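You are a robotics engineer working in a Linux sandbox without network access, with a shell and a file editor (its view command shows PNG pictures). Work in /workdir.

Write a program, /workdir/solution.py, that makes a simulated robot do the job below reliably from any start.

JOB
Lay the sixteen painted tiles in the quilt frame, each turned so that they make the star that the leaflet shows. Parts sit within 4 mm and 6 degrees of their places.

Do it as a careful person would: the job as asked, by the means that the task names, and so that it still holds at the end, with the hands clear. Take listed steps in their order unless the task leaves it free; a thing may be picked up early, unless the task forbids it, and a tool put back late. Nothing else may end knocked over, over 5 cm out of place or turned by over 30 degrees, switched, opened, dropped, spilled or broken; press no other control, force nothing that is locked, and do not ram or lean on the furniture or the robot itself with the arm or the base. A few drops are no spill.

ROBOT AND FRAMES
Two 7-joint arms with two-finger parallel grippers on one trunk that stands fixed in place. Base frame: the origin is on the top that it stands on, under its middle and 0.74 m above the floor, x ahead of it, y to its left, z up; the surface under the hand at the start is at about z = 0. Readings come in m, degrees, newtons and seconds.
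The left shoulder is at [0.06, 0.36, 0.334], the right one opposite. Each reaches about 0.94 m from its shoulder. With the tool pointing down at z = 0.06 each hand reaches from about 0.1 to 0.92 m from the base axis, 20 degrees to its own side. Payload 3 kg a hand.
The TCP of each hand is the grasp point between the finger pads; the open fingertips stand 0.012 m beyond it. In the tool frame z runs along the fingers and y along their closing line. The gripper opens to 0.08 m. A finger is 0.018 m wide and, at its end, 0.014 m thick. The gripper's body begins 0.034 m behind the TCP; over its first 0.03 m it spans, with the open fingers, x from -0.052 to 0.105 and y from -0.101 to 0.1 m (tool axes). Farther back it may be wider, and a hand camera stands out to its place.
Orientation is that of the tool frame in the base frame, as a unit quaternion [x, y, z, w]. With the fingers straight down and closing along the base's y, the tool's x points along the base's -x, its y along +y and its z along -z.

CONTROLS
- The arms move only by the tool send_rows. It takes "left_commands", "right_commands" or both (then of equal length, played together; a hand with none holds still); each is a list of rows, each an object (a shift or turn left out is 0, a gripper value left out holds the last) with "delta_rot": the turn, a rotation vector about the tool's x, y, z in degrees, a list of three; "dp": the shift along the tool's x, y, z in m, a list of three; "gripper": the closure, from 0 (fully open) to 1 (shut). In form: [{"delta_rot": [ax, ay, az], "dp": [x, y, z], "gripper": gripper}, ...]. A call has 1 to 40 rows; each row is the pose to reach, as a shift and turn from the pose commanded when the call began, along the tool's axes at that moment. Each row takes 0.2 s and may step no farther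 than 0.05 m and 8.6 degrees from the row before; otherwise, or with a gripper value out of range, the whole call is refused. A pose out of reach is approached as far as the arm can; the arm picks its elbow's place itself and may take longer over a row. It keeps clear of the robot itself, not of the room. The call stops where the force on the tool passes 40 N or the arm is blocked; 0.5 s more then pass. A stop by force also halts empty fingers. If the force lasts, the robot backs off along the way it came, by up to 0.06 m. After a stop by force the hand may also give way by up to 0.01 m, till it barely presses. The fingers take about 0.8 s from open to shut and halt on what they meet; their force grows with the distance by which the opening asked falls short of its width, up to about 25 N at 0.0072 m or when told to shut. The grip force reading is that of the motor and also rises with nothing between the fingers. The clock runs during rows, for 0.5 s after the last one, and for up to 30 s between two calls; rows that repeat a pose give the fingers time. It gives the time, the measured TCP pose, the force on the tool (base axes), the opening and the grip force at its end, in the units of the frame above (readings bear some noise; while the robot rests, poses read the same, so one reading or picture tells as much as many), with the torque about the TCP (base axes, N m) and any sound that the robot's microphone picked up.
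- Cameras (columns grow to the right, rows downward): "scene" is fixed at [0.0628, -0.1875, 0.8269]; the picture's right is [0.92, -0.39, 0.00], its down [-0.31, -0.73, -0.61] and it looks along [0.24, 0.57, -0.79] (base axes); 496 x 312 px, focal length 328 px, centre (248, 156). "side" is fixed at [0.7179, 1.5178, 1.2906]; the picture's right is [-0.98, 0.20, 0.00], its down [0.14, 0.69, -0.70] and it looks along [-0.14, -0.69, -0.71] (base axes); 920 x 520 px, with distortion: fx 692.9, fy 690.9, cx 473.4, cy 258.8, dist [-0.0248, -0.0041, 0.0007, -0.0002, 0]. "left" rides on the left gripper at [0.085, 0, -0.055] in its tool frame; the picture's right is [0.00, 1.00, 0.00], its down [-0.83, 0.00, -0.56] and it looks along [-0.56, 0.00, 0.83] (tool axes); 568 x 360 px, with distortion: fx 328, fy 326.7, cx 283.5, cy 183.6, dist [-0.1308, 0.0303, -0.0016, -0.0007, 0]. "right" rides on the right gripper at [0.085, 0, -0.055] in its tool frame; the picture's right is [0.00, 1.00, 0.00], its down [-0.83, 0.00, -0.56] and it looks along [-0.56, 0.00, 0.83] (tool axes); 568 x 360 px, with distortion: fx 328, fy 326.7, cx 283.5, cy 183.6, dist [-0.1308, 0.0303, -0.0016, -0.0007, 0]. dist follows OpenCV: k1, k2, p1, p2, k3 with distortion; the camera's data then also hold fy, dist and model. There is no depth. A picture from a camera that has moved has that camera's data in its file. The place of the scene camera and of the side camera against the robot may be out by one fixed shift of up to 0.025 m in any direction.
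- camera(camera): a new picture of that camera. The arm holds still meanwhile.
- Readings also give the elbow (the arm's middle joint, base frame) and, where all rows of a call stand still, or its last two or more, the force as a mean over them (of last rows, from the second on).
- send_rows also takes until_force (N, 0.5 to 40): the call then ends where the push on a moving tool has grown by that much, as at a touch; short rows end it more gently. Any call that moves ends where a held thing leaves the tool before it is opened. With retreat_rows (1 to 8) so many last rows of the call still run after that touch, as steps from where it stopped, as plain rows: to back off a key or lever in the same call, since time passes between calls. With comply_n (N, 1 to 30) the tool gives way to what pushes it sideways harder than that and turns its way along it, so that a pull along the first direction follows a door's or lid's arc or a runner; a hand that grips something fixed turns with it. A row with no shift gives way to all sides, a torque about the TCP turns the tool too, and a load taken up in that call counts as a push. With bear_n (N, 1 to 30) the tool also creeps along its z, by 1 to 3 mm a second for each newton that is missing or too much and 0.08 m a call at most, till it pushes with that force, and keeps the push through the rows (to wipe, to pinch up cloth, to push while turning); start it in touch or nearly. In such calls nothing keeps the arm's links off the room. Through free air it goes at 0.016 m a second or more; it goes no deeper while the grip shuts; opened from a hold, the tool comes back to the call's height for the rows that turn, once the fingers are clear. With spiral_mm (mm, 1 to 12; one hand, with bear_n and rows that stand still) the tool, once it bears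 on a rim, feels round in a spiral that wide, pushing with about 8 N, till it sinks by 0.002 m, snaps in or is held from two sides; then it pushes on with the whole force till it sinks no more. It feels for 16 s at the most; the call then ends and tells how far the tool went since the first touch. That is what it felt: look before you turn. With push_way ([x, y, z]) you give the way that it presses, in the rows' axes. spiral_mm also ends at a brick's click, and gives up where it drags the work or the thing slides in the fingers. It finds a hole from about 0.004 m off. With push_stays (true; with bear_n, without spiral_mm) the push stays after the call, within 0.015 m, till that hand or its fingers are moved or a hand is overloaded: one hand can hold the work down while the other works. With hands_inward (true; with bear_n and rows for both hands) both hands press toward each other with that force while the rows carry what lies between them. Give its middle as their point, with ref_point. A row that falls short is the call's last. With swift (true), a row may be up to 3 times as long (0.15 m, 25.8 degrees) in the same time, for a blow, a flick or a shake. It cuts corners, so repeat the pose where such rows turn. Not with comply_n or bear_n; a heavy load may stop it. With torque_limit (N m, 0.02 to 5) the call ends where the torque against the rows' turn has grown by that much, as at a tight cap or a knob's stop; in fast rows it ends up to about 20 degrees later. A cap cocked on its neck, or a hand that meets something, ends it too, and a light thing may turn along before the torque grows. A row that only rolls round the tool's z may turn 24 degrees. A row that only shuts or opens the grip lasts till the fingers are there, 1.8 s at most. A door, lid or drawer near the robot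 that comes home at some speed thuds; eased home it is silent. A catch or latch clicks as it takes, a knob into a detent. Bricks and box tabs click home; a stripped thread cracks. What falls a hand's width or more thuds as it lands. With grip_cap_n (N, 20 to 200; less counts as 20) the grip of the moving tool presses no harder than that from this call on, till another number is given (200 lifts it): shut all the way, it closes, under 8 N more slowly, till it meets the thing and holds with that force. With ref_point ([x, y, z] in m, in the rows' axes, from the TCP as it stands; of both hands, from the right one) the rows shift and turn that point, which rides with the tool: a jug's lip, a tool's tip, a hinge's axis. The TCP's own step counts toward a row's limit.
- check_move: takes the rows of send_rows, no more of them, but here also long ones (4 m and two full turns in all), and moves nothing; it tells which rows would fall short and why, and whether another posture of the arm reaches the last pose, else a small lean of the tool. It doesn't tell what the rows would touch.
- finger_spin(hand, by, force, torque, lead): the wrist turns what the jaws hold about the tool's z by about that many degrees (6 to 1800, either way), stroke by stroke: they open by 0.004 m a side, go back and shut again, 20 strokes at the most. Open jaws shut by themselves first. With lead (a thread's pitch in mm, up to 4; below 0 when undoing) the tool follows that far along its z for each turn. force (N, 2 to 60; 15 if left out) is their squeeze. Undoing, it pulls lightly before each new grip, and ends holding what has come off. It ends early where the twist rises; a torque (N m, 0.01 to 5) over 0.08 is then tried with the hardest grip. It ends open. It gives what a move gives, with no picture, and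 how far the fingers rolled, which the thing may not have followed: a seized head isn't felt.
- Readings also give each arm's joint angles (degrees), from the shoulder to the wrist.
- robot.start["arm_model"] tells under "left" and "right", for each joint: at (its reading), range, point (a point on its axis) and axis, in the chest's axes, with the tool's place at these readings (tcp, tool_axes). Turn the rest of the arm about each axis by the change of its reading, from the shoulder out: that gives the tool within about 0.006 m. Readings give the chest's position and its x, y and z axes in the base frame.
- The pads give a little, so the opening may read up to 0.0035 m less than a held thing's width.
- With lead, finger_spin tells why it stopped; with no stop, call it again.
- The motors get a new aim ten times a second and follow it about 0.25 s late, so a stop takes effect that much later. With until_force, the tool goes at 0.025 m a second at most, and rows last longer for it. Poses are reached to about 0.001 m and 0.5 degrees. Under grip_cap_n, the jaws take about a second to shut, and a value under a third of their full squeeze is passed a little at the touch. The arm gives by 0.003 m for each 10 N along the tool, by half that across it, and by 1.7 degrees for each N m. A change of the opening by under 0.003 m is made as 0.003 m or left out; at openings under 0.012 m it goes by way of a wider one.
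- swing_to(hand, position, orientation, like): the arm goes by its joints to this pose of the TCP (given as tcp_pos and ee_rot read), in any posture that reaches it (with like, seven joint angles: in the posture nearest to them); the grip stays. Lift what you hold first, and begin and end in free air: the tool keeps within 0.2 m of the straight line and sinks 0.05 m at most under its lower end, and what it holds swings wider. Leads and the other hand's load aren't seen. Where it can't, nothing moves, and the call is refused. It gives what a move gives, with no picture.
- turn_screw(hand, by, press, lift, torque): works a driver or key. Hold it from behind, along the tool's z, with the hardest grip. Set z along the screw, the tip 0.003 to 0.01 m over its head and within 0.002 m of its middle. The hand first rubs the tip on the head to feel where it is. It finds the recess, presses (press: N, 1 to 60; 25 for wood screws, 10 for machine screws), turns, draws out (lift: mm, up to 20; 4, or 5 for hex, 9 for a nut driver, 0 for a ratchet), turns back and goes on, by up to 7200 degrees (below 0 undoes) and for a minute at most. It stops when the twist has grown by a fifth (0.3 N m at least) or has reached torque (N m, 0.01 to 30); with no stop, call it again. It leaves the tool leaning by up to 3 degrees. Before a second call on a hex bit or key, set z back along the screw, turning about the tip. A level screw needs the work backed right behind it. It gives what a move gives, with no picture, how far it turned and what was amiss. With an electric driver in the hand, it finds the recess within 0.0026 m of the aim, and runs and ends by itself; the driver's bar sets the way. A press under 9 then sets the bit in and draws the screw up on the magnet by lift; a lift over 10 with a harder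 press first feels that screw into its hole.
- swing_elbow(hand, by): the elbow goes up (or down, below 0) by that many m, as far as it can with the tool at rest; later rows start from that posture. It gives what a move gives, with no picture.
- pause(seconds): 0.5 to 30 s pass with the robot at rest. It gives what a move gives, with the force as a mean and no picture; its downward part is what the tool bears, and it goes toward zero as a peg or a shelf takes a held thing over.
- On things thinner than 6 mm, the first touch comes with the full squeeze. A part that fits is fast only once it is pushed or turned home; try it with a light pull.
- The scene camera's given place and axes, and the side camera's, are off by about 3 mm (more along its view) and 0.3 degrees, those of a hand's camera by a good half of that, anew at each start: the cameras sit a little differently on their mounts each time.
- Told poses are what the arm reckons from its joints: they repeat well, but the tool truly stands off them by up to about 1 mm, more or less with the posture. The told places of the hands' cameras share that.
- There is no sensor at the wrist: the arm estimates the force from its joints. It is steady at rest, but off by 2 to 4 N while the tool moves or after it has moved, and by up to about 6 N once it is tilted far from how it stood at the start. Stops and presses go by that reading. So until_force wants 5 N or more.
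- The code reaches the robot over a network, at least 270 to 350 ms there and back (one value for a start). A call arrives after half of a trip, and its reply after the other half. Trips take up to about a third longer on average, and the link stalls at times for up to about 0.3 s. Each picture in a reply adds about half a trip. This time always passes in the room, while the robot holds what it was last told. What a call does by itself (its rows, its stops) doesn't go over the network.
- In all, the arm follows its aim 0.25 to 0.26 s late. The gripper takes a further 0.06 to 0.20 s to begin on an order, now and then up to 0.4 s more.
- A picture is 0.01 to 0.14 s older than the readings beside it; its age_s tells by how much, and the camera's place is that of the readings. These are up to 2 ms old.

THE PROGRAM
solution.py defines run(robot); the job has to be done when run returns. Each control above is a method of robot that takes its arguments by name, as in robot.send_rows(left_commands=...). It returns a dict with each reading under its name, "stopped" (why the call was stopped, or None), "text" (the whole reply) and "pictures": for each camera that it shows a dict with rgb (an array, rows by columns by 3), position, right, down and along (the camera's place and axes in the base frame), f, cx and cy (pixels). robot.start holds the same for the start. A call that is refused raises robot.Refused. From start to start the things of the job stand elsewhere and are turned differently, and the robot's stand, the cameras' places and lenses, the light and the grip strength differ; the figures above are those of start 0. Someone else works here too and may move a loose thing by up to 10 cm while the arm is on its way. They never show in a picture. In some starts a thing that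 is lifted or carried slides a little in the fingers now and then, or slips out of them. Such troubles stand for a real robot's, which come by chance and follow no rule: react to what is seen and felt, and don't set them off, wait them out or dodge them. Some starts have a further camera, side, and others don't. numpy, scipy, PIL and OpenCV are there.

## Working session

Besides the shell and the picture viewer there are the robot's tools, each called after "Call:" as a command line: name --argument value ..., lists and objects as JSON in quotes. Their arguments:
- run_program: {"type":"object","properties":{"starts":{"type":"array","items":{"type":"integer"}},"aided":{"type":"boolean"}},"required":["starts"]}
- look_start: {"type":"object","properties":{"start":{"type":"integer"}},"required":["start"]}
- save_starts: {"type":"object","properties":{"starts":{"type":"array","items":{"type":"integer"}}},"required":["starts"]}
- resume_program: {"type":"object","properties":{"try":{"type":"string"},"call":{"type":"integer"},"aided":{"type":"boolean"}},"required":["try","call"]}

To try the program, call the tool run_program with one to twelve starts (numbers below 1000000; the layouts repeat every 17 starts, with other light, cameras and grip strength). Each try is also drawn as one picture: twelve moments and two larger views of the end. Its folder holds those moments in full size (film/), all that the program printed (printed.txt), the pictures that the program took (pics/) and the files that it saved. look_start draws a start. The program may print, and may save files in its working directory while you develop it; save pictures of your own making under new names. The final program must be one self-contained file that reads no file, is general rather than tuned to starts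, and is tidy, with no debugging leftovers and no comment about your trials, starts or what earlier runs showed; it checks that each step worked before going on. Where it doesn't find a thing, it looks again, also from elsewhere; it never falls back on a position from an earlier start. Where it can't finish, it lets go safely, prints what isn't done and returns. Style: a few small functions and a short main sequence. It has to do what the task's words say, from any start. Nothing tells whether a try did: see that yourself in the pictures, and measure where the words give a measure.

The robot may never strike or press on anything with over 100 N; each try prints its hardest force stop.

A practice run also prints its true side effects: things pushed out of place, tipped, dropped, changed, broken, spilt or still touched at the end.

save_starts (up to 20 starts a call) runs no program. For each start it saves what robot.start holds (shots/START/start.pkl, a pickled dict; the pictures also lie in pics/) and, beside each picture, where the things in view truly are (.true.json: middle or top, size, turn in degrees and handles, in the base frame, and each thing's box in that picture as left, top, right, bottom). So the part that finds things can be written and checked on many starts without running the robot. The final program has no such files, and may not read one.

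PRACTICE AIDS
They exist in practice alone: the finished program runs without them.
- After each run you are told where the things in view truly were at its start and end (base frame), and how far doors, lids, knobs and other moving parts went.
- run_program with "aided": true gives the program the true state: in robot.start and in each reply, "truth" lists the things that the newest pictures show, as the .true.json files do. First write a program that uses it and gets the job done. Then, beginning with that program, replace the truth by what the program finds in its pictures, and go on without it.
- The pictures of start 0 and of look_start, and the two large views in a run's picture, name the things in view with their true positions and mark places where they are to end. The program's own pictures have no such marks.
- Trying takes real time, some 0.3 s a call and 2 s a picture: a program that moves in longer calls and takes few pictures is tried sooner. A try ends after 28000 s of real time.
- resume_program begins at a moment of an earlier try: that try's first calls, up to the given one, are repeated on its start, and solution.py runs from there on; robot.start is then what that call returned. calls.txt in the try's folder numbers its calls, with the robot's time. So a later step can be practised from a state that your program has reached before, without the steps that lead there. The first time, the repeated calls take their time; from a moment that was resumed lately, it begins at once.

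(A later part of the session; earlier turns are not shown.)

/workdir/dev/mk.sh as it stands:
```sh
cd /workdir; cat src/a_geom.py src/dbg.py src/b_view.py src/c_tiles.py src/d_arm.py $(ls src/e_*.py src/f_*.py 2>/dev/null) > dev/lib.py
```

```bash
cd /workdir; cat dev/final.sh; wc -l solution.py; awk 'length>120{print FILENAME": "FNR": "$0}' src/*.py
```

```text
cd /workdir; sh dev/mk.sh; python3 - <<'P'
import re, ast
s=''.join(l for l in open('dev/lib.py') if '# DEBUG' not in l)
s=re.sub(r'\n+(?=(def |class |@dataclass|# -----))',lambda m:'\n\n\n',s)
s=s.replace('(eq=False)\n\n\n','(eq=False)\n'); s=re.sub(r'(# -----.*)\n\n\n',r'\1\n\n',s)
open('solution.py','w').write(s); t=ast.parse(s)
print(len(s.split('\n')),'lines; long:',[(k+1,len(l)) for k,l in enumerate(s.split('\n')) if len(l)>120])
names=[n.name for n in ast.walk(t) if isinstance(n,(ast.FunctionDef,ast.ClassDef))]+re.findall(r'\b[A-Z][A-Z_]+\b',s)
print('unused',{n for n in names if len(re.findall(r'\b'+n+r'\b',s))<2}, re.findall(r'log\(.|fmt|truth|pickle',s))
P
1257 solution.py
src/b_view.py: 186:     seeds = grid(np.arange(0.1, 0.36, 0.02), np.arange(-0.24, 0.25, 0.02), [-RIM], np.arange(-30, 31, 6) * DEG, [0], [0])
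src/c_tiles.py: 115:         return fit_tile(view, colour, best_pose(score, seeds, [0.004, 0.004, 0.002, 6 * DEG, spread, spread], rounds)[0])
src/d_arm.py: 6:     levels = [(-TIP, 0.009, 0.0, 0.014), (0.0, 0.009, 0.0, 0.015), (0.009, 0.009, 0.0, 0.016), (0.036, 0.011, 0.012, 0.028)]
src/d_arm.py: 96:             log('  go', self.name, fmt(stops[-1]), 'err', np.round((self.at[:3,3]-stops[-1][:3,3])*1000,1), self.read('force'), self.read('joint angles'), self.width, self.reply['clock'], self.reply['stopped'] or '', [l for l in self.reply['text'].split('\n') if 'sound' in l or 'heard' in l] or '')  # DEBUG
src/d_arm.py: 122:         log('  swing', self.name, fmt(goal), fmt(self.at), self.read('joint angles'), self.reply['clock'], self.reply['stopped'] or '')  # DEBUG
src/dbg.py: 8:     return 'None' if at is None else '(%.1f %.1f %.1f | %.1f %.1f %.1f)' % tuple(values_of(at) * [1000, 1000, 1000, 1 / DEG, 1 / DEG, 1 / DEG])  # DEBUG
src/dbg.py: 13:     with open('shots.pkl', 'ab') as f: pickle.dump(dict(pic={**p, 'rgb': cv2.imencode('.png', p['rgb'])[1]}, name=arm.name, mount=arm.mount, mount_error=arm.mount_error, width=arm.width, truth=r.get('truth'), tag=tag), f)  # DEBUG
src/dbg.py: 22:     way = np.arctan2(*(arm.at - goal)[1::-1, 3]); out = g.uniform(0.004, 0.026); spot = next(at for far in np.arange(0, 0.4, 0.002) if bench.beyond_rim(at := moved(goal, far, way)) > out)  # DEBUG
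src/e_bench.py: 61:         return sorted(set(range(len(STAR))) - set(self.laid), key=lambda k: (not (stray and self.nearly_laid(stray, k)), k))
src/e_bench.py: 84:             old = min((t for t in self.loose if t.colour == new.colour), key=lambda t: apart(t.at, new.at), default=None)
src/f_job.py: 119:         for view in views_from(arm, bench, [bench.frame @ pose(yaw=(yaw + 90 * (arm.name == "right")) * DEG) @ lookout]):
src/f_job.py: 136:             log('   cell', index, '%.2f' % sure, fmt(relative(bench.frame @ pose(*relative(bench.frame, bench.place(index))[:3, 3]), at @ pose(yaw=-STAR[index][1] * 90 * DEG))))  # DEBUG
src/f_job.py: 298:     merit = np.minimum(bench.space(shifts @ bench.place(index)), 0.0035) - 0.1 * np.linalg.norm(shifts[:, :2, 3], axis=1)
src/f_job.py: 307:     log(' release', index, 'low %.1f' % (low * 1000), fmt(relative(bench.frame, arm.at @ np.linalg.inv(hand) @ bench.place(index)) @ np.linalg.inv(pose(*relative(bench.frame, bench.place(index))[:3, 3], 0) @ pose(yaw=STAR[index][1] * 90 * DEG))), np.round((arm.at - hand)[:3, 3] @ bench.frame[:3, :3] * 1000, 1))  # DEBUG
src/f_job.py: 319:     return [spots[k] for k in np.argsort(merits)[::-1] if space[k] > 0.015 and 0.31 < apart(spots[k], layer.foot) < 0.68]
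src/f_job.py: 407:     """Set the shut fingers on a tile that no hand can grip and draw it, in short strokes, to where there is more room."""
src/f_job.py: 431:                 + 40 * max(0, 0.3 - apart(tile.at, arm.foot)) + min([g[0] for g in grips(arm, bench, tile, index)] + [12]))
src/f_job.py: 452:     log('PLACE', index, tile.colour, fmt(tile.at), 'r %.3f' % apart(tile.at, left.foot), layer.name, len(left.barred))  # DEBUG
```

```bash
cd /workdir; sed -n 1,440p solution.py
```

```text
"""Lay sixteen painted tiles in the quilt frame, row by row, so that they make the leaflet's star.

Poses are 4 x 4 matrices in the base frame, with z up when the thing lies level.
  tile:    origin in the middle of its top; its dark colour fills the (+x, +y) corner
  frame:   origin in the middle of its rim's top; x points to the leaflet
  leaflet: origin in the middle of its foot; x points away from the reader
  hand:    origin at the TCP; z points up the fingers, which close along y; the camera looks along +x
"""
from contextlib import suppress
from copy import copy
from dataclasses import dataclass
from itertools import islice, product

import cv2
import numpy as np
from scipy.optimize import least_squares
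from scipy.spatial.transform import Rotation

DEG = np.pi / 180
SIDE, THICK, PITCH = 0.040, 0.016, 0.0399
MAT, FLOOR, RIM, RIM_IN, RIM_OUT = 0.008, 0.020, 0.030, 0.081, 0.097
LAID = FLOOR + THICK
SHEET_HALF, SHEET_LONG, SHEET_SLOPE = 0.214, 0.305, 60 * DEG
TIP, OPEN, AJAR = 0.012, 0.052, 0.0445
SHALLOW, DEEP = 0.0055, 0.009
LEANS = (0, -6, 12, -12, 22, -22, 32, -32, 40, 46, 90)
CARRY, CLEAR, HIGH, TOUCH = 0.067, 0.078, 0.35, 7
HUES = {"red": (-3, 11), "blue": (222, 18), "teal": (174, 20)}
LOOSE = np.array([0.005, 0.005, 0.005, 8 * DEG, 8 * DEG, 8 * DEG])
SURE, STEEP = 0.35, 62 * DEG

# The leaflet's star, from its far left corner on: each tile's colour and its quarter turns in the frame.
STAR = [("teal", 0), ("red", 1), ("red", 2), ("teal", 0),
        ("red", 3), ("blue", 1), ("blue", 0), ("red", 0),
        ("red", 2), ("blue", 2), ("blue", 3), ("red", 1),
        ("teal", 0), ("red", 0), ("red", 3), ("teal", 0)]


class Trouble(Exception):
    """A step did not work."""


class OutOfReach(Trouble):
    """An arm has no clear grip on a tile."""


# ---------------------------------------------------------------- poses

def poses(values):
    """Poses from rows of x, y, z, yaw and the two parts of the tilt."""
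    values = np.atleast_2d(values)
    tilt = Rotation.from_rotvec(np.c_[values[:, 4:], np.zeros(len(values))])
    result = np.tile(np.eye(4), (len(values), 1, 1))
    result[:, :3, :3] = (tilt * Rotation.from_rotvec(values[:, 3:4] * [0, 0, 1])).as_matrix()
    result[:, :3, 3] = values[:, :3]
    return result


def pose(x=0.0, y=0.0, z=0.0, yaw=0.0, roll=0.0, lean=0.0):
    return poses([x, y, z, yaw, roll, lean])[0]


def values_of(at):
    axis = np.cross([0, 0, 1], at[:3, 2])
    tilt = axis / max(np.linalg.norm(axis), 1e-9) * tilt_of(at)
    level = Rotation.from_rotvec(-tilt).apply(at[:3, 0])
    return np.r_[at[:3, 3], np.arctan2(level[1], level[0]), tilt[:2]]


def from_axes(position, axes):
    at = np.eye(4)
    at[:3, :3], at[:3, 3] = Rotation.from_matrix(np.transpose(axes)).as_matrix(), position
    return at


def tilt_of(at):
    return np.arccos(np.clip(at[2, 2], -1, 1))


def apply(at, points):
    """Points (n x 3) as seen from outside one pose or each of many."""
    return points @ np.swapaxes(at[..., :3, :3], -1, -2) + at[..., None, :3, 3]


def relative(origin, at):
    return np.linalg.inv(origin) @ at


def apart(a, b):
    return np.linalg.norm(a[:2, 3] - b[:2, 3])


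def angle_between(a, b):
    return Rotation.from_matrix(relative(a, b)[:3, :3]).magnitude()


def height(at, z):
    return pose(z=z - at[2, 3]) @ at


def levelled(at):
    return pose(*values_of(at)[:4])


def moved(at, far, way):
    return pose(far * np.cos(way), far * np.sin(way)) @ at


def quarter_turns(at):
    return [at @ pose(yaw=k * 90 * DEG) for k in range(4)]


def wrap(angle, period=2 * np.pi):
    return (angle + period / 2) % period - period / 2


def grid(*axes):
    return np.stack(np.meshgrid(*axes, indexing="ij"), -1).reshape(-1, len(axes)).astype(float)


def outline(half, count):
    """Points along the sides of a square, and the outward direction at each."""
    outward = np.repeat([[1.0, 0, 0], [0, 1, 0], [-1, 0, 0], [0, -1, 0]], count, axis=0)
    along = np.tile(np.linspace(-half, half, count + 2)[1:-1], 4)
    return half * outward + along[:, None] * np.cross([0, 0, 1], outward), outward


# ---------------------------------------------------------------- seeing

class View:
    """A hand camera's picture, with the part that the fingers hide left out."""

    def __init__(self, picture, arm):
        self.picture, self.layers, self.palest = picture, {}, 1.0
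        self.told = from_axes(picture["position"], [picture[k] for k in ("right", "down", "along")])
        self.camera = self.told @ arm.mount_error
        self.hand = self.told @ np.linalg.inv(arm.mount)
        self.rgb = cv2.GaussianBlur(np.float32(picture["rgb"]) / 255, (0, 0), 0.7)
        self.open = np.ones(self.rgb.shape[:2], bool)
        for finger in fingers(arm.width):
            for part in (finger[finger[:, 2] < 0.012], finger[finger[:, 2] > 0.005]):
                self.open &= ~self.cover(apply(self.hand, part), 5)

    def project(self, points, camera=None):
        camera, p = self.camera if camera is None else camera, self.picture
        local = (points - camera[:3, 3]) @ camera[:3, :3]
        x, y = (np.clip(local[..., k] / np.maximum(local[..., 2], 1e-3), -3, 3) for k in (0, 1))
        k1, k2, p1, p2, k3 = p.get("dist", np.zeros(5))
        r = np.minimum(x * x + y * y, 2)
        bend = 1 + r * (k1 + r * (k2 + r * k3)) + 2 * (p1 * y + p2 * x)
        return np.stack([p["cx"] + p["f"] * (x * bend + p2 * r),
                         p["cy"] + p.get("fy", p["f"]) * (y * bend + p1 * r)], -1)

    def locate(self, pixel, z):
        """The point at height z that shows at a pixel."""
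        p = self.picture
        lens = np.array([[p["f"], 0, p["cx"]], [0, p.get("fy", p["f"]), p["cy"]], [0, 0, 1]])
        x, y = cv2.undistortPoints(np.float64([[pixel]]), lens, np.float64(p.get("dist", np.zeros(5))))[0, 0]
        ray = self.camera[:3, :3] @ [x, y, 1]
        return self.camera[:3, 3] + ray * (z - self.camera[2, 3]) / min(ray[2], -1e-3)

    def read(self, pixels, image=None):
        """The image's values at pixels, and which of these are in sight."""
        image = self.rgb if image is None else image
        size = np.array(self.open.shape[::-1])
        whole = np.clip(np.rint(pixels), 0, size - 1).astype(int)
        within = (np.abs(whole - pixels) < 0.6).all(-1)
        return image[whole[..., 1], whole[..., 0]], within & self.open[whole[..., 1], whole[..., 0]]

    def cover(self, points, margin):
        """The pixels that a convex body hides."""
        mask = np.zeros(self.open.shape, np.uint8)
        hull = cv2.convexHull(np.int32(np.rint(self.project(points))))
        cv2.fillConvexPoly(mask, hull, 1)
        cv2.polylines(mask, [hull], True, 1, 2 * margin + 1)
        return mask > 0

    def pixel_size(self, at):
        return np.linalg.norm(at[:3, 3] - self.camera[:3, 3]) / self.picture["f"]

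    def despite_glare(self):
        """The same view, in which paler colours count as well."""
        view = copy(self)
        view.layers, view.palest = {}, 0.4
        return view

    def likeness(self, hue, width, least_saturation=0.3):
        """For each pixel, from 0 to 1, how well it has a hue."""
        h, s, v = cv2.split(cv2.cvtColor(cv2.GaussianBlur(self.rgb, (0, 0), 0.7), cv2.COLOR_RGB2HSV))
        return (ramp(width - np.abs(wrap(h - hue, 360)), 6) * ramp(s / self.palest - least_saturation, 0.15)
                * ramp(s * v - 0.04, 0.03))

    def paints(self, colour):
        """For each pixel its log colour and its likeness to a tile's dark half, light half and shaded side."""
        if colour not in self.layers:
            dark, brightest = self.likeness(*HUES[colour]), self.rgb.max(2)
            light = {"teal": dark, "blue": self.likeness(54, 16, 0.2),
                     "red": ramp(self.rgb.min(2) / (brightest + 0.01) - 0.55, 0.15)}[colour]
            shaded = np.maximum(dark, 0.8 * ramp(0.14 - brightest, 0.08))
            self.layers[colour] = np.dstack([np.log(self.rgb + 0.08), dark, light, shaded])
        return self.layers[colour]


def ramp(value, width):
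    return np.clip(0.5 + value / width, 0, 1)


def best_pose(score, seeds, spread, rounds=7):
    """The pose that scores best, and its score, by a random search that narrows round the best seeds."""
    chance, values = np.random.default_rng(0), np.atleast_2d(seeds)
    for k in range(rounds + 1):
        marks = np.concatenate([score(poses(part)) for part in np.array_split(values, len(values) // 4000 + 1)])
        best = values[np.argsort(-marks)[:12]]
        brood = np.repeat(best, 300 // len(best), axis=0)
        values = np.vstack([best, brood + chance.normal(size=brood.shape) * spread * 0.7 ** k])
    return poses(best[0])[0], marks.max()


def find_edges(view, at, marks, length, reach, departure):
    """Across each mark of an outline, find where the picture's colour departs from that on the inside.

    Gives the marks that were found, their pixels and the picture's direction across the edge."""
    points, outward = marks
    middle = view.project(apply(at, points))
    along = view.project(apply(at, points + np.cross([0, 0, 1], outward) * length / 2)) - middle
    across = along[:, ::-1] * [1, -1] / np.maximum(np.linalg.norm(along, axis=1, keepdims=True), 1e-6)
    span = ((view.project(apply(at, points + outward * reach)) - middle) * across).sum(1)
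    offsets = np.copysign(np.abs(span) + 2.5, span)[:, None] * np.linspace(-1, 1, 41)
    pixels = (middle[:, None, None] + offsets[:, :, None, None] * across[:, None, None]
              + np.linspace(-1, 1, 15)[:, None] * along[:, None, None])
    colours = cv2.remap(view.rgb, np.float32(pixels.reshape(-1, 15, 2)), None, cv2.INTER_LINEAR)
    levels = departure(colours.reshape(len(points), 41, 15, 3).mean(2))
    slope = np.gradient(levels, axis=1)
    peak = offsets[np.arange(len(points)), slope.argmax(1)]
    near = np.abs(offsets - peak[:, None]) < 2.5
    weight = np.maximum(slope - 0.4 * slope.max(1, keepdims=True), 0) * near + 1e-12
    shift = (weight * offsets).sum(1) / weight.sum(1)
    good = view.read(pixels)[1].all((1, 2)) & ((slope * near).sum(1) > 0.03) & (np.abs(peak) < np.abs(span) + 1.5)
    return points[good], (middle + shift[:, None] * across)[good], across[good]


def misfit(view, at, edges, camera=None):
    points, pixels, across = edges
    return ((view.project(apply(at, points), camera) - pixels) * across).sum(1)


def solve(errors, start):
    """The numbers, in units of their own doubt, that bring the errors (in pixels) down; outliers count little."""
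    def cost(x):
        e = errors(x) / 0.4
        return np.r_[np.sign(e) * np.sqrt(2 * np.log1p(e * e / 2)), x]
    return least_squares(cost, start, method="lm", max_nfev=300).x


def rim_edges(view, frame, reach):
    return find_edges(view, frame, outline(RIM_OUT, 9), 0.018, reach, lambda rgb: rgb[..., 2] - rgb[..., 0])


def frame_score(view):
    """A function that tells how much poses look like a brown rim with something else within and around."""
    brown = view.likeness(20, 12, 0.22)
    points, outward = outline((RIM_IN + RIM_OUT) / 2, 7)

    def score(at):
        (rim, a), (inner, b), (outer, c) = (view.read(view.project(apply(at, points + outward * shift)), brown)
                                            for shift in (0, -0.015, 0.015))
        return (rim * (1 - inner) * (1 - outer) * (a & b & c)).mean(-1)
    return score


def fit_frame(view, frame, reaches=(0.006, 0.003, 0.001), doubt=(0.005, 0.005, 0, 3 * DEG)):
    """The frame's pose fitted to its rim's outer edge, and how many marks bear out its x and its y."""
    x = np.zeros(4)
    for reach in reaches:
        edges = rim_edges(view, frame @ pose(*x * doubt), reach)
        x = solve(lambda x: misfit(view, frame @ pose(*x * doubt), edges), x)
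    frame = frame @ pose(*x * doubt)
    agreed = edges[0][np.abs(misfit(view, frame, edges)) < 1.5]
    return frame, (np.abs(agreed[:, :2]) > RIM_OUT - 1e-4).sum(0)


def find_frame(view, near, radius):
    """The frame's pose, turned the least from the pose near which it is sought, or None."""
    x, y, _, yaw = values_of(near)[:4]
    steps = np.arange(-radius, radius + 1e-6, 0.01)
    seeds = grid(x + steps, y + steps, [RIM], yaw + np.arange(-45, 45, 7.5) * DEG, [0], [0])
    frame, mark = best_pose(frame_score(view), seeds, [0.004, 0.004, 0, 3 * DEG, 0, 0], 3)
    frame, support = fit_frame(view, frame)
    return frame if mark > 0.25 and support.min() >= 4 and support.sum() >= 12 else None


def on_sheet(points):
    """Points of the leaflet, given to the right of and up from the middle of its foot."""
    return np.c_[points[:, 1] * np.cos(SHEET_SLOPE), -points[:, 0], points[:, 1] * np.sin(SHEET_SLOPE)]


def find_leaflet(view, frame):
    """The leaflet's pose, found by where its pictures stand on the white, or None."""
    spots = grid(np.arange(-0.204, 0.21, 0.017), np.arange(0.008, 0.24, 0.02))
    ink = np.zeros(len(spots))
    for right, up, half, shade in [(-0.020, 0.070, 0.053, 1), (0.128, 0.064, 0.053, 1), (-0.156, 0.058, 0.04, 0.5),
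                                   (-0.156, 0.190, 0.04, 0.4), (-0.053, 0.195, 0.04, 0.3),
                                   (0.048, 0.195, 0.04, 0.4), (0.146, 0.193, 0.04, 0.5)]:
        ink += shade * ramp(half - np.abs(spots - [right, up]).max(1), 0.02)
    dark = -cv2.GaussianBlur(np.log(view.rgb.min(2) + 0.1), (0, 0), 4)

    def score(at):
        shown, seen = view.read(view.project(apply(at, on_sheet(spots))), dark)
        count = seen.sum(1, keepdims=True) + 1e-9
        a, b = ((v - (v * seen).sum(1, keepdims=True) / count) * seen for v in (shown, ink))
        return (a * b).sum(1) / np.sqrt((a * a).sum(1) * (b * b).sum(1) + 1e-9) * (seen.mean(1) > 0.5)
    seeds = grid(np.arange(0.1, 0.36, 0.02), np.arange(-0.24, 0.25, 0.02), [-RIM], np.arange(-30, 31, 6) * DEG, [0], [0])
    offset, mark = best_pose(lambda at: score(frame @ at), seeds, [0.008, 0.008, 0, 3 * DEG, 0, 0], 5)
    return frame @ offset if mark > 0.7 else None


def fit_mount(views, frame):
    """The error of a camera's given place on its hand, and the frame's pose, from several views of the frame."""
    def guess(x):
        error = from_axes(x[:3] * [0.002, 0.002, 0.003], Rotation.from_rotvec(x[3:6] * 0.25 * DEG).as_matrix())
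        return error, frame @ pose(x[6] * 0.01, x[7] * 0.01, 0, x[8] * 3 * DEG)

    def errors(x):
        error, at = guess(x)
        wider = np.diag([1 + x[9] * 0.002] * 2 + [1, 1])
        return np.concatenate([misfit(v, at @ wider, e, v.told @ error) for v, e in zip(views, edges)])
    edges = [rim_edges(view, fit_frame(view, frame)[0], 0.002) for view in views]
    best = solve(errors, np.zeros(10))
    return guess(best) if np.percentile(np.abs(errors(best)), 80) < 1.2 else None


@dataclass(eq=False)
class Tile:
    colour: str
    at: np.ndarray
    doubt: float

    @property
    def steep(self):
        """Whether it leans so much that its top does not show from every side."""
        return tilt_of(self.at) > 30 * DEG


def corners(at, margin=0.0):
    half = SIDE / 2 + margin
    return apply(at, grid([-half, half], [-half, half], [0, -THICK]))


def tile_marks(colour, count):
    """Marks along the edges of a tile's top and along the line between its two colours."""
    points, outward = outline(SIDE / 2, count)
    if colour == "teal":
        return points, outward
    diagonal = np.outer(np.linspace(-0.3, 0.3, count) * SIDE, [1, -1, 0])
    return np.vstack([points, diagonal]), np.vstack([outward, np.tile([-0.7071, -0.7071, 0], (count, 1))])


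def tile_score(view, colour, near, alone=True):
    """A function that tells, from 0 to 1, how much poses look like a tile of that colour, alone or among others."""
    image, inset = view.paints(colour), max(0.0015, 1.7 * view.pixel_size(near))
    points, outward = tile_marks(colour, 6)
    field = grid(*[np.linspace(-0.012, 0.012, 3)] * 2, [0])
    inside = np.vstack([points - outward * inset, field[np.abs(field.sum(1)) > 0.001]])
    is_dark = inside.sum(1) > 0
    rim, way = outline(SIDE / 2, 4)
    rim, way = (part[(rim.sum(1) > 0) | (colour == "teal")] for part in (rim, way))

    def read(at, spots):
        return view.read(view.project(apply(at, spots)), image)

    def top(at):
        (inner, seen), (outer, seen_outer) = read(at, inside), read(at, points + outward * inset)
        own = np.where(is_dark[:, None], *(np.median(inner[:, k, :3], 1, keepdims=True) for k in (is_dark, ~is_dark)))
        paint = np.where(is_dark, inner[..., 3], inner[..., 4]) / (1 + ((inner[..., :3] - own) ** 2).sum(2))
        step = np.linalg.norm(inner[:, :len(points), :3] - outer[..., :3], axis=2)
        paint[:, :len(points)] *= np.where(seen_outer, step / (step + 0.15), 0.6)
        paint = np.where(seen, paint, 0.4)
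        lighter = np.median((outer[..., :3].max(2) - inner[:, :len(points), :3].max(2))[:, -6:], 1)
        plausible = 1 if colour == "teal" else 0.3 + 0.7 * ramp(lighter + 0.25, 0.3)
        return np.sqrt(paint[:, is_dark].mean(1) * paint[:, ~is_dark].mean(1)) * plausible

    def flanks(at):
        eye = np.einsum("nij,ni->nj", at[:, :3, :3], view.camera[:3, 3] - at[:, :3, 3])
        facing = eye @ way.T > SIDE / 2
        drop = facing[..., None] * np.array([0, 0, -THICK])
        side, seen = read(at, rim + drop * 0.6)
        faults = (1 - side[..., 5]) * seen * facing
        for margin in (inset, inset + 0.004):
            beyond, seen = read(at, rim + drop + way * margin)
            faults = faults + beyond[..., 3] * seen
        return np.exp(-0.5 * faults.mean(1)) * (eye[:, 2] > 0.2 * np.linalg.norm(eye, axis=1))
    return (lambda at: top(at) * flanks(at)) if alone else top


def off_inside(rgb):
    return np.linalg.norm(rgb - rgb[:, :5].mean(1, keepdims=True), axis=2)


def fit_tile(view, colour, at, doubt=LOOSE, alone=True):
    """A tile's pose fitted to the edges of its top, and from 0 to 1 how well the picture bears it out.

    doubt tells how far off the given pose may be, in the tile's own x, y, z, yaw, roll and lean."""
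    marks, fitted = tile_marks(colour, 6), at
    for reach in (0.0025, 0.0015, 0.0007):
        edges = find_edges(view, fitted, marks, 0.005, reach, off_inside)
        fitted = at @ pose(*solve(lambda x: misfit(view, at @ pose(*x * doubt), edges), np.zeros(6)) * doubt)
    agreed = (np.abs(misfit(view, fitted, edges)) < 1).sum()
    in_sight = view.read(view.project(apply(fitted, marks[0])))[1].sum()
    return fitted, tile_score(view, colour, at, alone)(fitted[None])[0] * np.sqrt(agreed / max(in_sight, 12))


def surest(fits):
    return max(fits, key=lambda fit: fit[1])


def fit_laid(view, colour, place):
    """The pose of a tile that lies flat at about a place in the frame, and how sure it is."""
    seeds = place @ poses(grid(*[np.linspace(-0.0075, 0.0075, 11)] * 2, [0], [0], [0], [0]))
    best = seeds[tile_score(view, colour, place, alone=False)(seeds).argmax()]
    return surest(fit_tile(view, colour, at, LOOSE * [1, 1, 0, 1, 0, 0], alone=False) for at in (place, best))


def tile_at(view, colour, pixel, by_frame):
    """The pose of the tile whose dark colour shows round a pixel, and how sure it is.

    By the frame it may lie higher and steeper than elsewhere, or stand on its edge."""
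    def search(tilts, spread, rounds=7):
        seeds = (level[:, None] + np.pad(tilts, [(0, 0), (4, 0)]) * DEG).reshape(-1, 6)
        return fit_tile(view, colour, best_pose(score, seeds, [0.004, 0.004, 0.002, 6 * DEG, spread, spread], rounds)[0])
    heights = [THICK, MAT + THICK] + [LAID, LAID + THICK] * by_frame
    level = np.array([np.r_[view.locate(pixel, z - depth)[:2], z, yaw * DEG, 0, 0] for z in heights
                      for depth in (0, 0.004, 0.008) for yaw in range(0, 90 if colour == "teal" else 360, 10)])
    if colour != "teal":
        level[:, :2] = apply(poses(level), np.array([[-SIDE / 6, -SIDE / 6, 0]]))[:, 0, :2]
    score = tile_score(view, colour, pose(*level[0]))
    fits = [search([[0, 0]], 0, 4)]
    fits += [search(grid([-1, 0, 1], [-1, 0, 1]) * tilt, 7 * DEG) for tilt in [13] + [23, 33] * by_frame]
    if by_frame and surest(fits)[1] < 0.6:
        upright = [values_of(pose(*view.locate(pixel, z + up)[:2], z, yaw * DEG) @ pose(lean=90 * DEG) @ turn)
                   for z, up, yaw, turn in product((MAT + SIDE / 2, FLOOR + SIDE / 2), (-0.007, 0.003, 0.013),
```

```bash
cd /workdir; sed -n 441,830p solution.py
```

```text
                                                   range(0, 360, 10), quarter_turns(pose(z=THICK / 4)))]
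        fits.append(fit_tile(view, colour, best_pose(score, upright, LOOSE * 0.6)[0]))
    return surest(fits)


def find_tiles(view, hidden, frame):
    """The tiles that show outside the hidden pixels."""
    tiles = []
    for colour in HUES:
        mask = np.uint8((view.paints(colour)[..., 3] > 0.5) & view.open & ~hidden)
        for _ in range(14):
            depth = cv2.distanceTransform(np.pad(mask, 1), cv2.DIST_L2, 3)[1:-1, 1:-1]
            _, thickness, _, peak = cv2.minMaxLoc(depth)
            if thickness < 2:
                break
            spot = pose(*view.locate(peak, MAT + THICK))
            size = view.pixel_size(spot)
            patch = cv2.circle(np.zeros_like(mask), peak, int(0.03 / min(size, 0.002)), 1, -1) & mask
            labels = cv2.connectedComponents(patch)[1]
            patch = labels == labels[peak[::-1]]
            if size < 0.0022 and 0.003 < thickness * size < 0.032:
                at, sure = tile_at(view, colour, np.argwhere(patch).mean(0)[::-1], bool(apart(spot, frame) < 0.17))
                in_sight = view.read(view.project(corners(at, 0.002)))[1]
                if sure > SURE and in_sight.mean() > 0.7:
                    tiles.append(Tile(colour, at, 8 * size if in_sight.all() and sure > 0.5 else 0.025))
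                    patch = view.cover(corners(at), 3)
            mask[patch] = 0
            cv2.circle(mask, peak, int(thickness), 0, -1)
    return tiles


def fit_held(view, colour, held):
    """The pose in the hand of the tile between the fingers, and the share of its edges that bear it out.

    The crease between its top and the side that faces the camera hardly shows, so that side's outline is used."""
    turn = pose(yaw=round(values_of(held)[3] / (90 * DEG)) * 90 * DEG)
    flank = turn.T @ pose(-SIDE / 2, 0, -THICK / 2, lean=-90 * DEG)
    (points, outward), (rim, way) = tile_marks(colour, 6), outline(SIDE / 2, 5)
    on_top, on_flank = apply(turn, outward)[:, 0] > -0.9, way[:, 0] < 0.9
    faces = [(np.eye(4), (points[on_top], outward[on_top])),
             (flank, (rim[on_flank] * [THICK / SIDE, 1, 1], way[on_flank]))]

    def shifted(x):
        return view.hand @ held @ turn.T @ pose(*x * [0.0015, 0.0015, 0.0012, DEG, DEG, 0.7 * DEG]) @ turn

    def errors(x, edges):
        return np.concatenate([misfit(view, shifted(x) @ face, found) for (face, _), found in zip(faces, edges)])

    def fit(x):
        for reach in (0.0008, 0.0004):
            edges = [find_edges(view, shifted(x) @ face, marks, 0.003, reach, off_inside) for face, marks in faces]
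            x = solve(lambda x: errors(x, edges), x)
        return (np.abs(errors(x, edges)) < 0.8).sum(), x
    agreed, best = max(map(fit, grid([0, -1.2, 1.2, -2.4, 2.4], [0, -1, 1], [0], [0], [0], [0])),
                       key=lambda result: result[0] - 0.4 * result[1] @ result[1])
    in_sight = sum(view.read(view.project(apply(shifted(best) @ face, marks[0])))[1].sum() for face, marks in faces)
    return relative(view.hand, shifted(best)), agreed / max(in_sight, 15)


# ---------------------------------------------------------------- moving

def fingers(width):
    """Points on the two fingers, in the hand's axes."""
    levels = [(-TIP, 0.009, 0.0, 0.014), (0.0, 0.009, 0.0, 0.015), (0.009, 0.009, 0.0, 0.016), (0.036, 0.011, 0.012, 0.028)]
    finger = np.vstack([grid(np.linspace(-half, half, 4), width / 2 + np.linspace(inner, outer, 3), [z])
                        for z, half, inner, outer in levels])
    return finger, finger * [1, -1, 1]


class Arm:
    """One arm: its latest readings, its moves and its camera."""

    def __init__(self, robot, name):
        self.robot, self.name, self.reply = robot, name, robot.start
        model, picture = robot.start["arm_model"][name], robot.start["pictures"][name]
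        self.side = 1 if name == "left" else -1
        self.foot = pose(*np.add(robot.start["chest position"], model["point"][0])[:2])
        hand = from_axes(self.read("tcp_pos"), np.array(model["tool_axes"]) * [[-1], [1], [-1]])
        self.mount = relative(hand, from_axes(picture["position"], [picture[k] for k in ("right", "down", "along")]))
        self.mount_error, self.barred = np.eye(4), []
        self.calibrated = self.shut = self.parked = False

    def call(self, control, **arguments):
        try:
            return getattr(self.robot, control)(**arguments)
        except self.robot.Refused as refusal:
            raise Trouble(f"{control} was refused: {refusal}")

    def read(self, what):
        return self.reply[f"{self.name}_{what}"]

    @property
    def width(self):
        return self.read("gripper_width")

    @property
    def holds(self):
        return self.shut and abs(self.width - SIDE) < 0.004

    @property
    def contorted(self):
        joints = self.read("joint angles")
        return abs(joints[2]) > 70 or joints[5] < 10

    @property
    def at(self):
        return from_axes(self.read("tcp_pos"), (Rotation.from_quat(self.read("ee_rot")).as_matrix() * [-1, 1, -1]).T)

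    def bearing(self, at):
        return np.arctan2(*(at - self.foot)[1::-1, 3])

    def stretch(self, at):
        """How far the wrist stands out from the arm's foot at one or many poses."""
        return np.linalg.norm(at[..., :2, 3] + 0.2 * at[..., :2, 2] - self.foot[:2, 3], axis=-1)

    def twist(self, at):
        """How far the wrist's last joint is from the middle of its range at a pose."""
        return wrap(values_of(at)[3] - self.bearing(at) + self.side * 45 * DEG)

    def path(self, stops, step=0.04):
        """Poses a row apart from here through the stops, turning the way that the wrist allows."""
        result = []
        for start, end in zip([self.at] + stops, stops):
            a, b = values_of(start), values_of(end)
            spin = self.twist(end) - self.twist(start)
            b[3] = a[3] + spin + wrap(b[3] - a[3] - spin)
            count = int(max(np.linalg.norm((b - a)[:3]) / step, np.abs(b - a)[3:].sum() / (8 * DEG))) + 1
            shares = np.ones(1) if count == 1 else np.r_[0.3, 0.7, np.ones(count - 2), 0.7, 0.3]
            result += list(poses(a + np.outer(np.cumsum(shares) / count, b - a)))
        return result

    def rows(self, path):
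        rows, before, flip = [], np.zeros(3), np.array([-1, 1, -1])
        for step in relative(self.at, np.array(path)):
            turn = Rotation.from_matrix(step[:3, :3]).as_rotvec(degrees=True)
            if np.linalg.norm(turn - before) > 180:
                turn *= 1 - 360 / np.linalg.norm(turn)
            rows.append({"dp": (step[:3, 3] * flip).tolist(), "delta_rot": (turn * flip).tolist()})
            before = turn
        return {f"{self.name}_commands": rows}

    def reaches(self, stops):
        path = self.path(stops)
        reply = self.call("check_move", **self.rows(path[::-(len(path) // 40 + 1)][::-1]))
        return f"{self.name} hand would fall short" not in reply

    def go(self, *stops, step=0.04, **options):
        """Move through the stops and come to rest; tells whether nothing stopped the arm."""
        path = self.path(list(stops), step)
        path += path[-1:] * 2
        for first in range(0, len(path), 40):
            self.reply = self.call("send_rows", **self.rows(path[first:first + 40]), **options)
            if self.reply["stopped"]:
                return False
        return np.linalg.norm((self.at - stops[-1])[:3, 3]) < 0.008

    def creep(self, *stops, within=0.0015):
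        """Feel a way through the stops, ever more slowly where a light touch halts the hand.

        Gives the height that is left to go."""
        loaded = self.holds
        for stop in stops:
            for step in (0.004, 0.0015, 0.001):
                self.go(stop, step=step, until_force=TOUCH)
                short = np.linalg.norm((self.at - stop)[:3, 3])
                if short < within or loaded != self.holds:
                    break
            if short > 0.004 or loaded != self.holds:
                break
        return self.at[2, 3] - stops[-1][2, 3]

    def swing(self, goal, facing=None):
        """Go by the joints to a high pose, ending with the elbow upright and the shoulder facing it or another way."""
        hand, shoulder = -self.side * np.array([self.bearing(goal), facing or self.bearing(goal)]) / DEG
        upright = np.array([shoulder, 0, hand - shoulder, 120, 0, 60, self.side * self.twist(goal) / DEG - 45])
        self.reply = self.call("swing_to", hand=self.name, position=goal[:3, 3].tolist(), like=upright.tolist(),
                               orientation=Rotation.from_matrix(goal[:3, :3] * [-1, 1, -1]).as_quat().tolist())
        if self.reply["stopped"]:
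            raise Trouble(f"the {self.name} arm was stopped: {self.reply['stopped']}")

    def grip(self, width):
        if abs(width - self.width) < 0.001 or self.shut and not width:
            return
        self.reply = self.call("send_rows", **{f"{self.name}_commands": [{"gripper": 1 - width / 0.08}]})
        self.shut = width == 0

    def look(self):
        return View(self.call("camera", camera=self.name)["pictures"][self.name], self)


# ---------------------------------------------------------------- what stands on the table

BODY = np.vstack([grid(np.linspace(-0.036, 0.036, 4), np.linspace(-0.106, 0.106, 9), [0.03, 0.11]),
                  grid([0.056], [-0.05, -0.017, 0.017, 0.05], [0.03, 0.11]),
                  grid([-0.11, -0.085, -0.06], [-0.03, 0, 0.03], [0.03, 0.09]),
                  grid([-0.06, 0.06], [-0.06, 0.06], [0.16, 0.22, 0.28])])


def outside_box(points, at, half, depth):
    """How far points are outside a square box that hangs below a pose."""
    local = apply(np.linalg.inv(at), points)
    return (np.abs(local + [0, 0, depth / 2]) - [half, half, depth / 2]).max(-1)


class Bench:
    """What was last seen of the frame, the leaflet and the tiles."""

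    def __init__(self, frame, leaflet, feet):
        self.frame, self.middle, self.leaflet, self.feet = frame, frame, leaflet, feet
        self.loose, self.laid, self.pressed, self.tried = [], {}, set(), []

    def place(self, index):
        """The pose that a tile of the star is to have."""
        row, column = divmod(index, 4)
        return self.frame @ pose((1.5 - row) * PITCH, (1.5 - column) * PITCH, LAID - RIM, STAR[index][1] * 90 * DEG)

    def ways_round(self, index):
        """All poses in which a tile looks as it should in its place."""
        return quarter_turns(self.place(index))[:4 if STAR[index][0] == "teal" else 1]

    def within(self, index, at, distance, angle):
        """Whether a tile's pose is that near to a place."""
        turns = [abs(values_of(relative(way, at))[3]) for way in self.ways_round(index)]
        return apart(at, self.place(index)) < distance and min(turns) < angle

    def without(self, tile):
        rest = copy(self)
        rest.loose = [other for other in self.loose if other is not tile]
        return rest

    def beyond_rim(self, at):
        """How far one or many poses are outside the middle line of the frame's rim."""
        return np.abs(relative(self.frame, at)[..., :2, 3]).max(-1) - (RIM_IN + RIM_OUT) / 2

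    def on_frame(self, tile):
        return self.beyond_rim(tile.at) < SIDE / 2

    def stray(self):
        """The uppermost tile that is out of place on the frame, or None."""
        return max(filter(self.on_frame, self.loose), key=lambda tile: tile.at[2, 3], default=None)

    def nearly_laid(self, tile, index):
        """Whether a push will do to bring a tile into a place."""
        on_floor = corners(tile.at)[:, 2].max() < LAID + 0.005
        return tile.colour == STAR[index][0] and self.within(index, tile.at, 0.028 if on_floor else 0.012, 20 * DEG)

    def empty_places(self):
        """The places still to be filled: first that in which a stray tile nearly lies, then in the leaflet's order."""
        stray = self.stray()
        return sorted(set(range(len(STAR))) - set(self.laid), key=lambda k: (not (stray and self.nearly_laid(stray, k)), k))

    def tries(self, at, angle=np.pi):
        """How often a hand has already gone for something with about this pose."""
        return sum(apart(at, other) < 0.025 and angle_between(at, other) <= angle for other in self.tried)

    def space(self, at):
        """The gap, seen from above, between a tile in each of many poses and the nearest other tile."""
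        points = apply(at, np.vstack([outline(SIDE / 2, 5)[0], corners(pose())[::2]]))
        gaps = [np.abs(apply(np.linalg.inv(levelled(t.at)), points)[..., :2]).max(-1).min(-1) - SIDE / 2
                for t in self.loose + list(self.laid.values())]
        return np.min(gaps + [np.ones(len(at))], axis=0)

    def note(self, view):
        """Bring the loose tiles up to date with a picture, and give those that it shows."""
        hidden = np.zeros(view.open.shape, bool)
        panels = [apply(self.leaflet, on_sheet(corner + grid([0, 0.055], [0, 0.052])))
                  for corner in grid(np.arange(-0.22, 0.2, 0.055), np.arange(0, 0.3, 0.052))]
        for body in panels + [corners(tile.at) for tile in self.laid.values()]:
            if ((body - view.camera[:3, 3]) @ view.camera[:3, 2]).min() > 0.02:
                hidden |= view.cover(body, 2)
        shown = []
        for new in find_tiles(view, hidden, self.frame):
            old = min((t for t in self.loose if t.colour == new.colour), key=lambda t: apart(t.at, new.at), default=None)
            is_laid = any(np.linalg.norm((t.at - new.at)[:3, 3]) < 0.014 for t in self.laid.values())
            if is_laid or apart(new.at, self.middle) > 0.6:
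                continue
            if old is None or apart(old.at, new.at) > 0.035:
                self.loose.append(old := new)
            elif new.doubt < 1.4 * old.doubt or apart(old.at, new.at) > old.doubt + new.doubt:
                old.at, old.doubt = new.at, new.doubt
            shown.append(old)
        for tile in [t for t in self.loose if t not in shown and not t.steep and view.pixel_size(t.at) < 0.0013]:
            covered, in_sight = view.read(view.project(corners(tile.at, 0.004)), hidden)
            if in_sight.all() and (self.on_frame(tile) or not covered.any()):
                self.loose.remove(tile)
        return shown

    def room(self, hands, width):
        """The least gap between the hand and its load, in one or many poses, and anything else."""
        load = [corners(pose(z=-0.007)), outline(SIDE / 2, 1)[0] - [0, 0, 0.023]] * bool(abs(width - SIDE) < 0.003)
        points = apply(np.asarray(hands), np.vstack([BODY, *fingers(width), *load])).reshape(-1, 3)
        low = np.vstack([points[points[:, 2] < 0.07], [0, 0, 1]])
        x, y, z = apply(np.linalg.inv(self.leaflet), points).T
        ridge = SHEET_LONG * np.cos(SHEET_SLOPE)
        over_sheet = z * np.cos(SHEET_SLOPE) + (np.abs(x - ridge) - ridge) * np.sin(SHEET_SLOPE)
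        within_rim = RIM_IN - np.abs(apply(np.linalg.inv(self.frame), low)[:, :2]).max(1)
        gaps = [low[:, 2], np.maximum(over_sheet, np.abs(y) - SHEET_HALF) - 0.012,
                np.maximum(outside_box(low, self.frame, RIM_OUT, RIM), within_rim)]
        gaps += [outside_box(low, t.at, SIDE / 2, 0.05) for t in self.loose + list(self.laid.values())]
        gaps += [np.linalg.norm(points[:, :2] - foot[:2, 3], axis=1) - 0.05 for foot in self.feet]
        return min(gap.min() for gap in gaps)


def in_range(arm, hands):
    """A quick guess whether the arm's length and its wrist allow these poses."""
    out = arm.stretch(np.asarray(hands))
    return 0.21 < out.min() and out.max() < 0.83 and max(abs(arm.twist(at)) for at in hands) < 155 * DEG


def route(arm, bench, goal, then=()):
    """Stops on a clear way that the arm can go to a pose (and on from there), or None."""
    if not in_range(arm, [goal, *then]):
        return None
    here, direct = arm.at, arm.path([goal])
    top = max(here[2, 3], goal[2, 3])
    halfway = height(direct[(len(direct) - 1) // 2], top)
    ways = [[], [height(here, top), height(goal, top)], [moved(height(here, max(top, CARRY)), 0.08, arm.bearing(here))]]
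    ways += [[moved(halfway, far, arm.bearing(halfway) + way * DEG)]
             for far in (0.07, 0.14) for way in (0, 45, -45, 90, -90, 135, -135, 180)]
    ways += [[height(here, max(z, top)), height(goal, max(z, top))] for z in (0.15, 0.24, HIGH)]
    need = min(0.004, bench.room([here, goal], arm.width) - 0.001)
    clear = (way + [goal] for way in ways if bench.room(path := arm.path(way + [goal], 0.02), arm.width) > need
             and in_range(arm, path[len(path) // 5:]))
    return next((way for way in islice(clear, 4) if arm.reaches(way + list(then))), None)


def travel(arm, bench, goals, step=0.04):
    """Go to the first of some poses that is clear and in reach."""
    for goal in goals:
        way = bench.room(goal, arm.width) > 0 and route(arm, bench, goal)
        if way:
            if not arm.go(*way, step=step):
                raise Trouble(f"the {arm.name} arm was stopped: {arm.reply['stopped']}")
            return goal
    raise Trouble(f"the {arm.name} arm has no way to go")


# ---------------------------------------------------------------- looking round

def station(arm, bearing, out, yaw=0, z=HIGH):
    """A pose at a bearing (degrees) and distance from the arm's foot."""
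    return arm.foot @ pose(yaw=bearing * DEG) @ pose(out, 0, z, yaw * DEG)


def ready_pose(arm):
    return station(arm, -5, 0.38, -40) if arm.name == "left" else station(arm, 61, 0.5, 29)


def unwind(arm, bench):
    """Raise the hand over everything and give the arm its upright posture."""
    if arm.at[2, 3] < HIGH - 0.02:
        aloft = [height(moved(arm.at, far, arm.bearing(arm.at)), HIGH) @ pose(yaw=yaw * DEG)
                 for yaw in (0, 45, -45) for far in (0, 0.1, -0.1, 0.2)]
        try:
            travel(arm, bench, [ready_pose(arm)] + aloft)
        except Trouble:
            arm.go(aloft[0], step=0.02)
    arm.swing(ready_pose(arm))


def take_turn(arm, other, bench):
    """Get one arm out of the way and the other ready for work."""
    if not other.parked:
        unwind(other, bench)
        if other.name == "left":
            other.swing(station(other, 60, 0.55), facing=-40 * DEG)
        else:
            other.swing(station(other, 0, 0.38))
        other.parked = True
    if arm.parked or arm.contorted:
        arm.parked = False
        unwind(arm, bench)
    if not arm.calibrated:
        calibrate(arm, bench)


def find_bench(left, right):
    """Raise both hands over everything and look for the frame and the leaflet."""
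    for arm in (left, right):
        arm.go(height(arm.at, HIGH))
    right.parked = right.go(station(right, 0, 0.38))
    for bearing, lean in product((-5, 25, -35, 55), (0, 20, -15)):
        left.go(station(left, bearing, 0.33) @ pose(lean=lean * DEG))
        frame = find_frame(left.look(), station(left, bearing, 0.48), 0.26)
        if frame is None:
            continue
        for facing in sorted(quarter_turns(frame), key=lambda at: abs(left.twist(at)))[:3]:
            left.go(height(facing, HIGH) @ pose(lean=-12 * DEG))
            leaflet = find_leaflet(left.look(), facing)
            if leaflet is not None:
```

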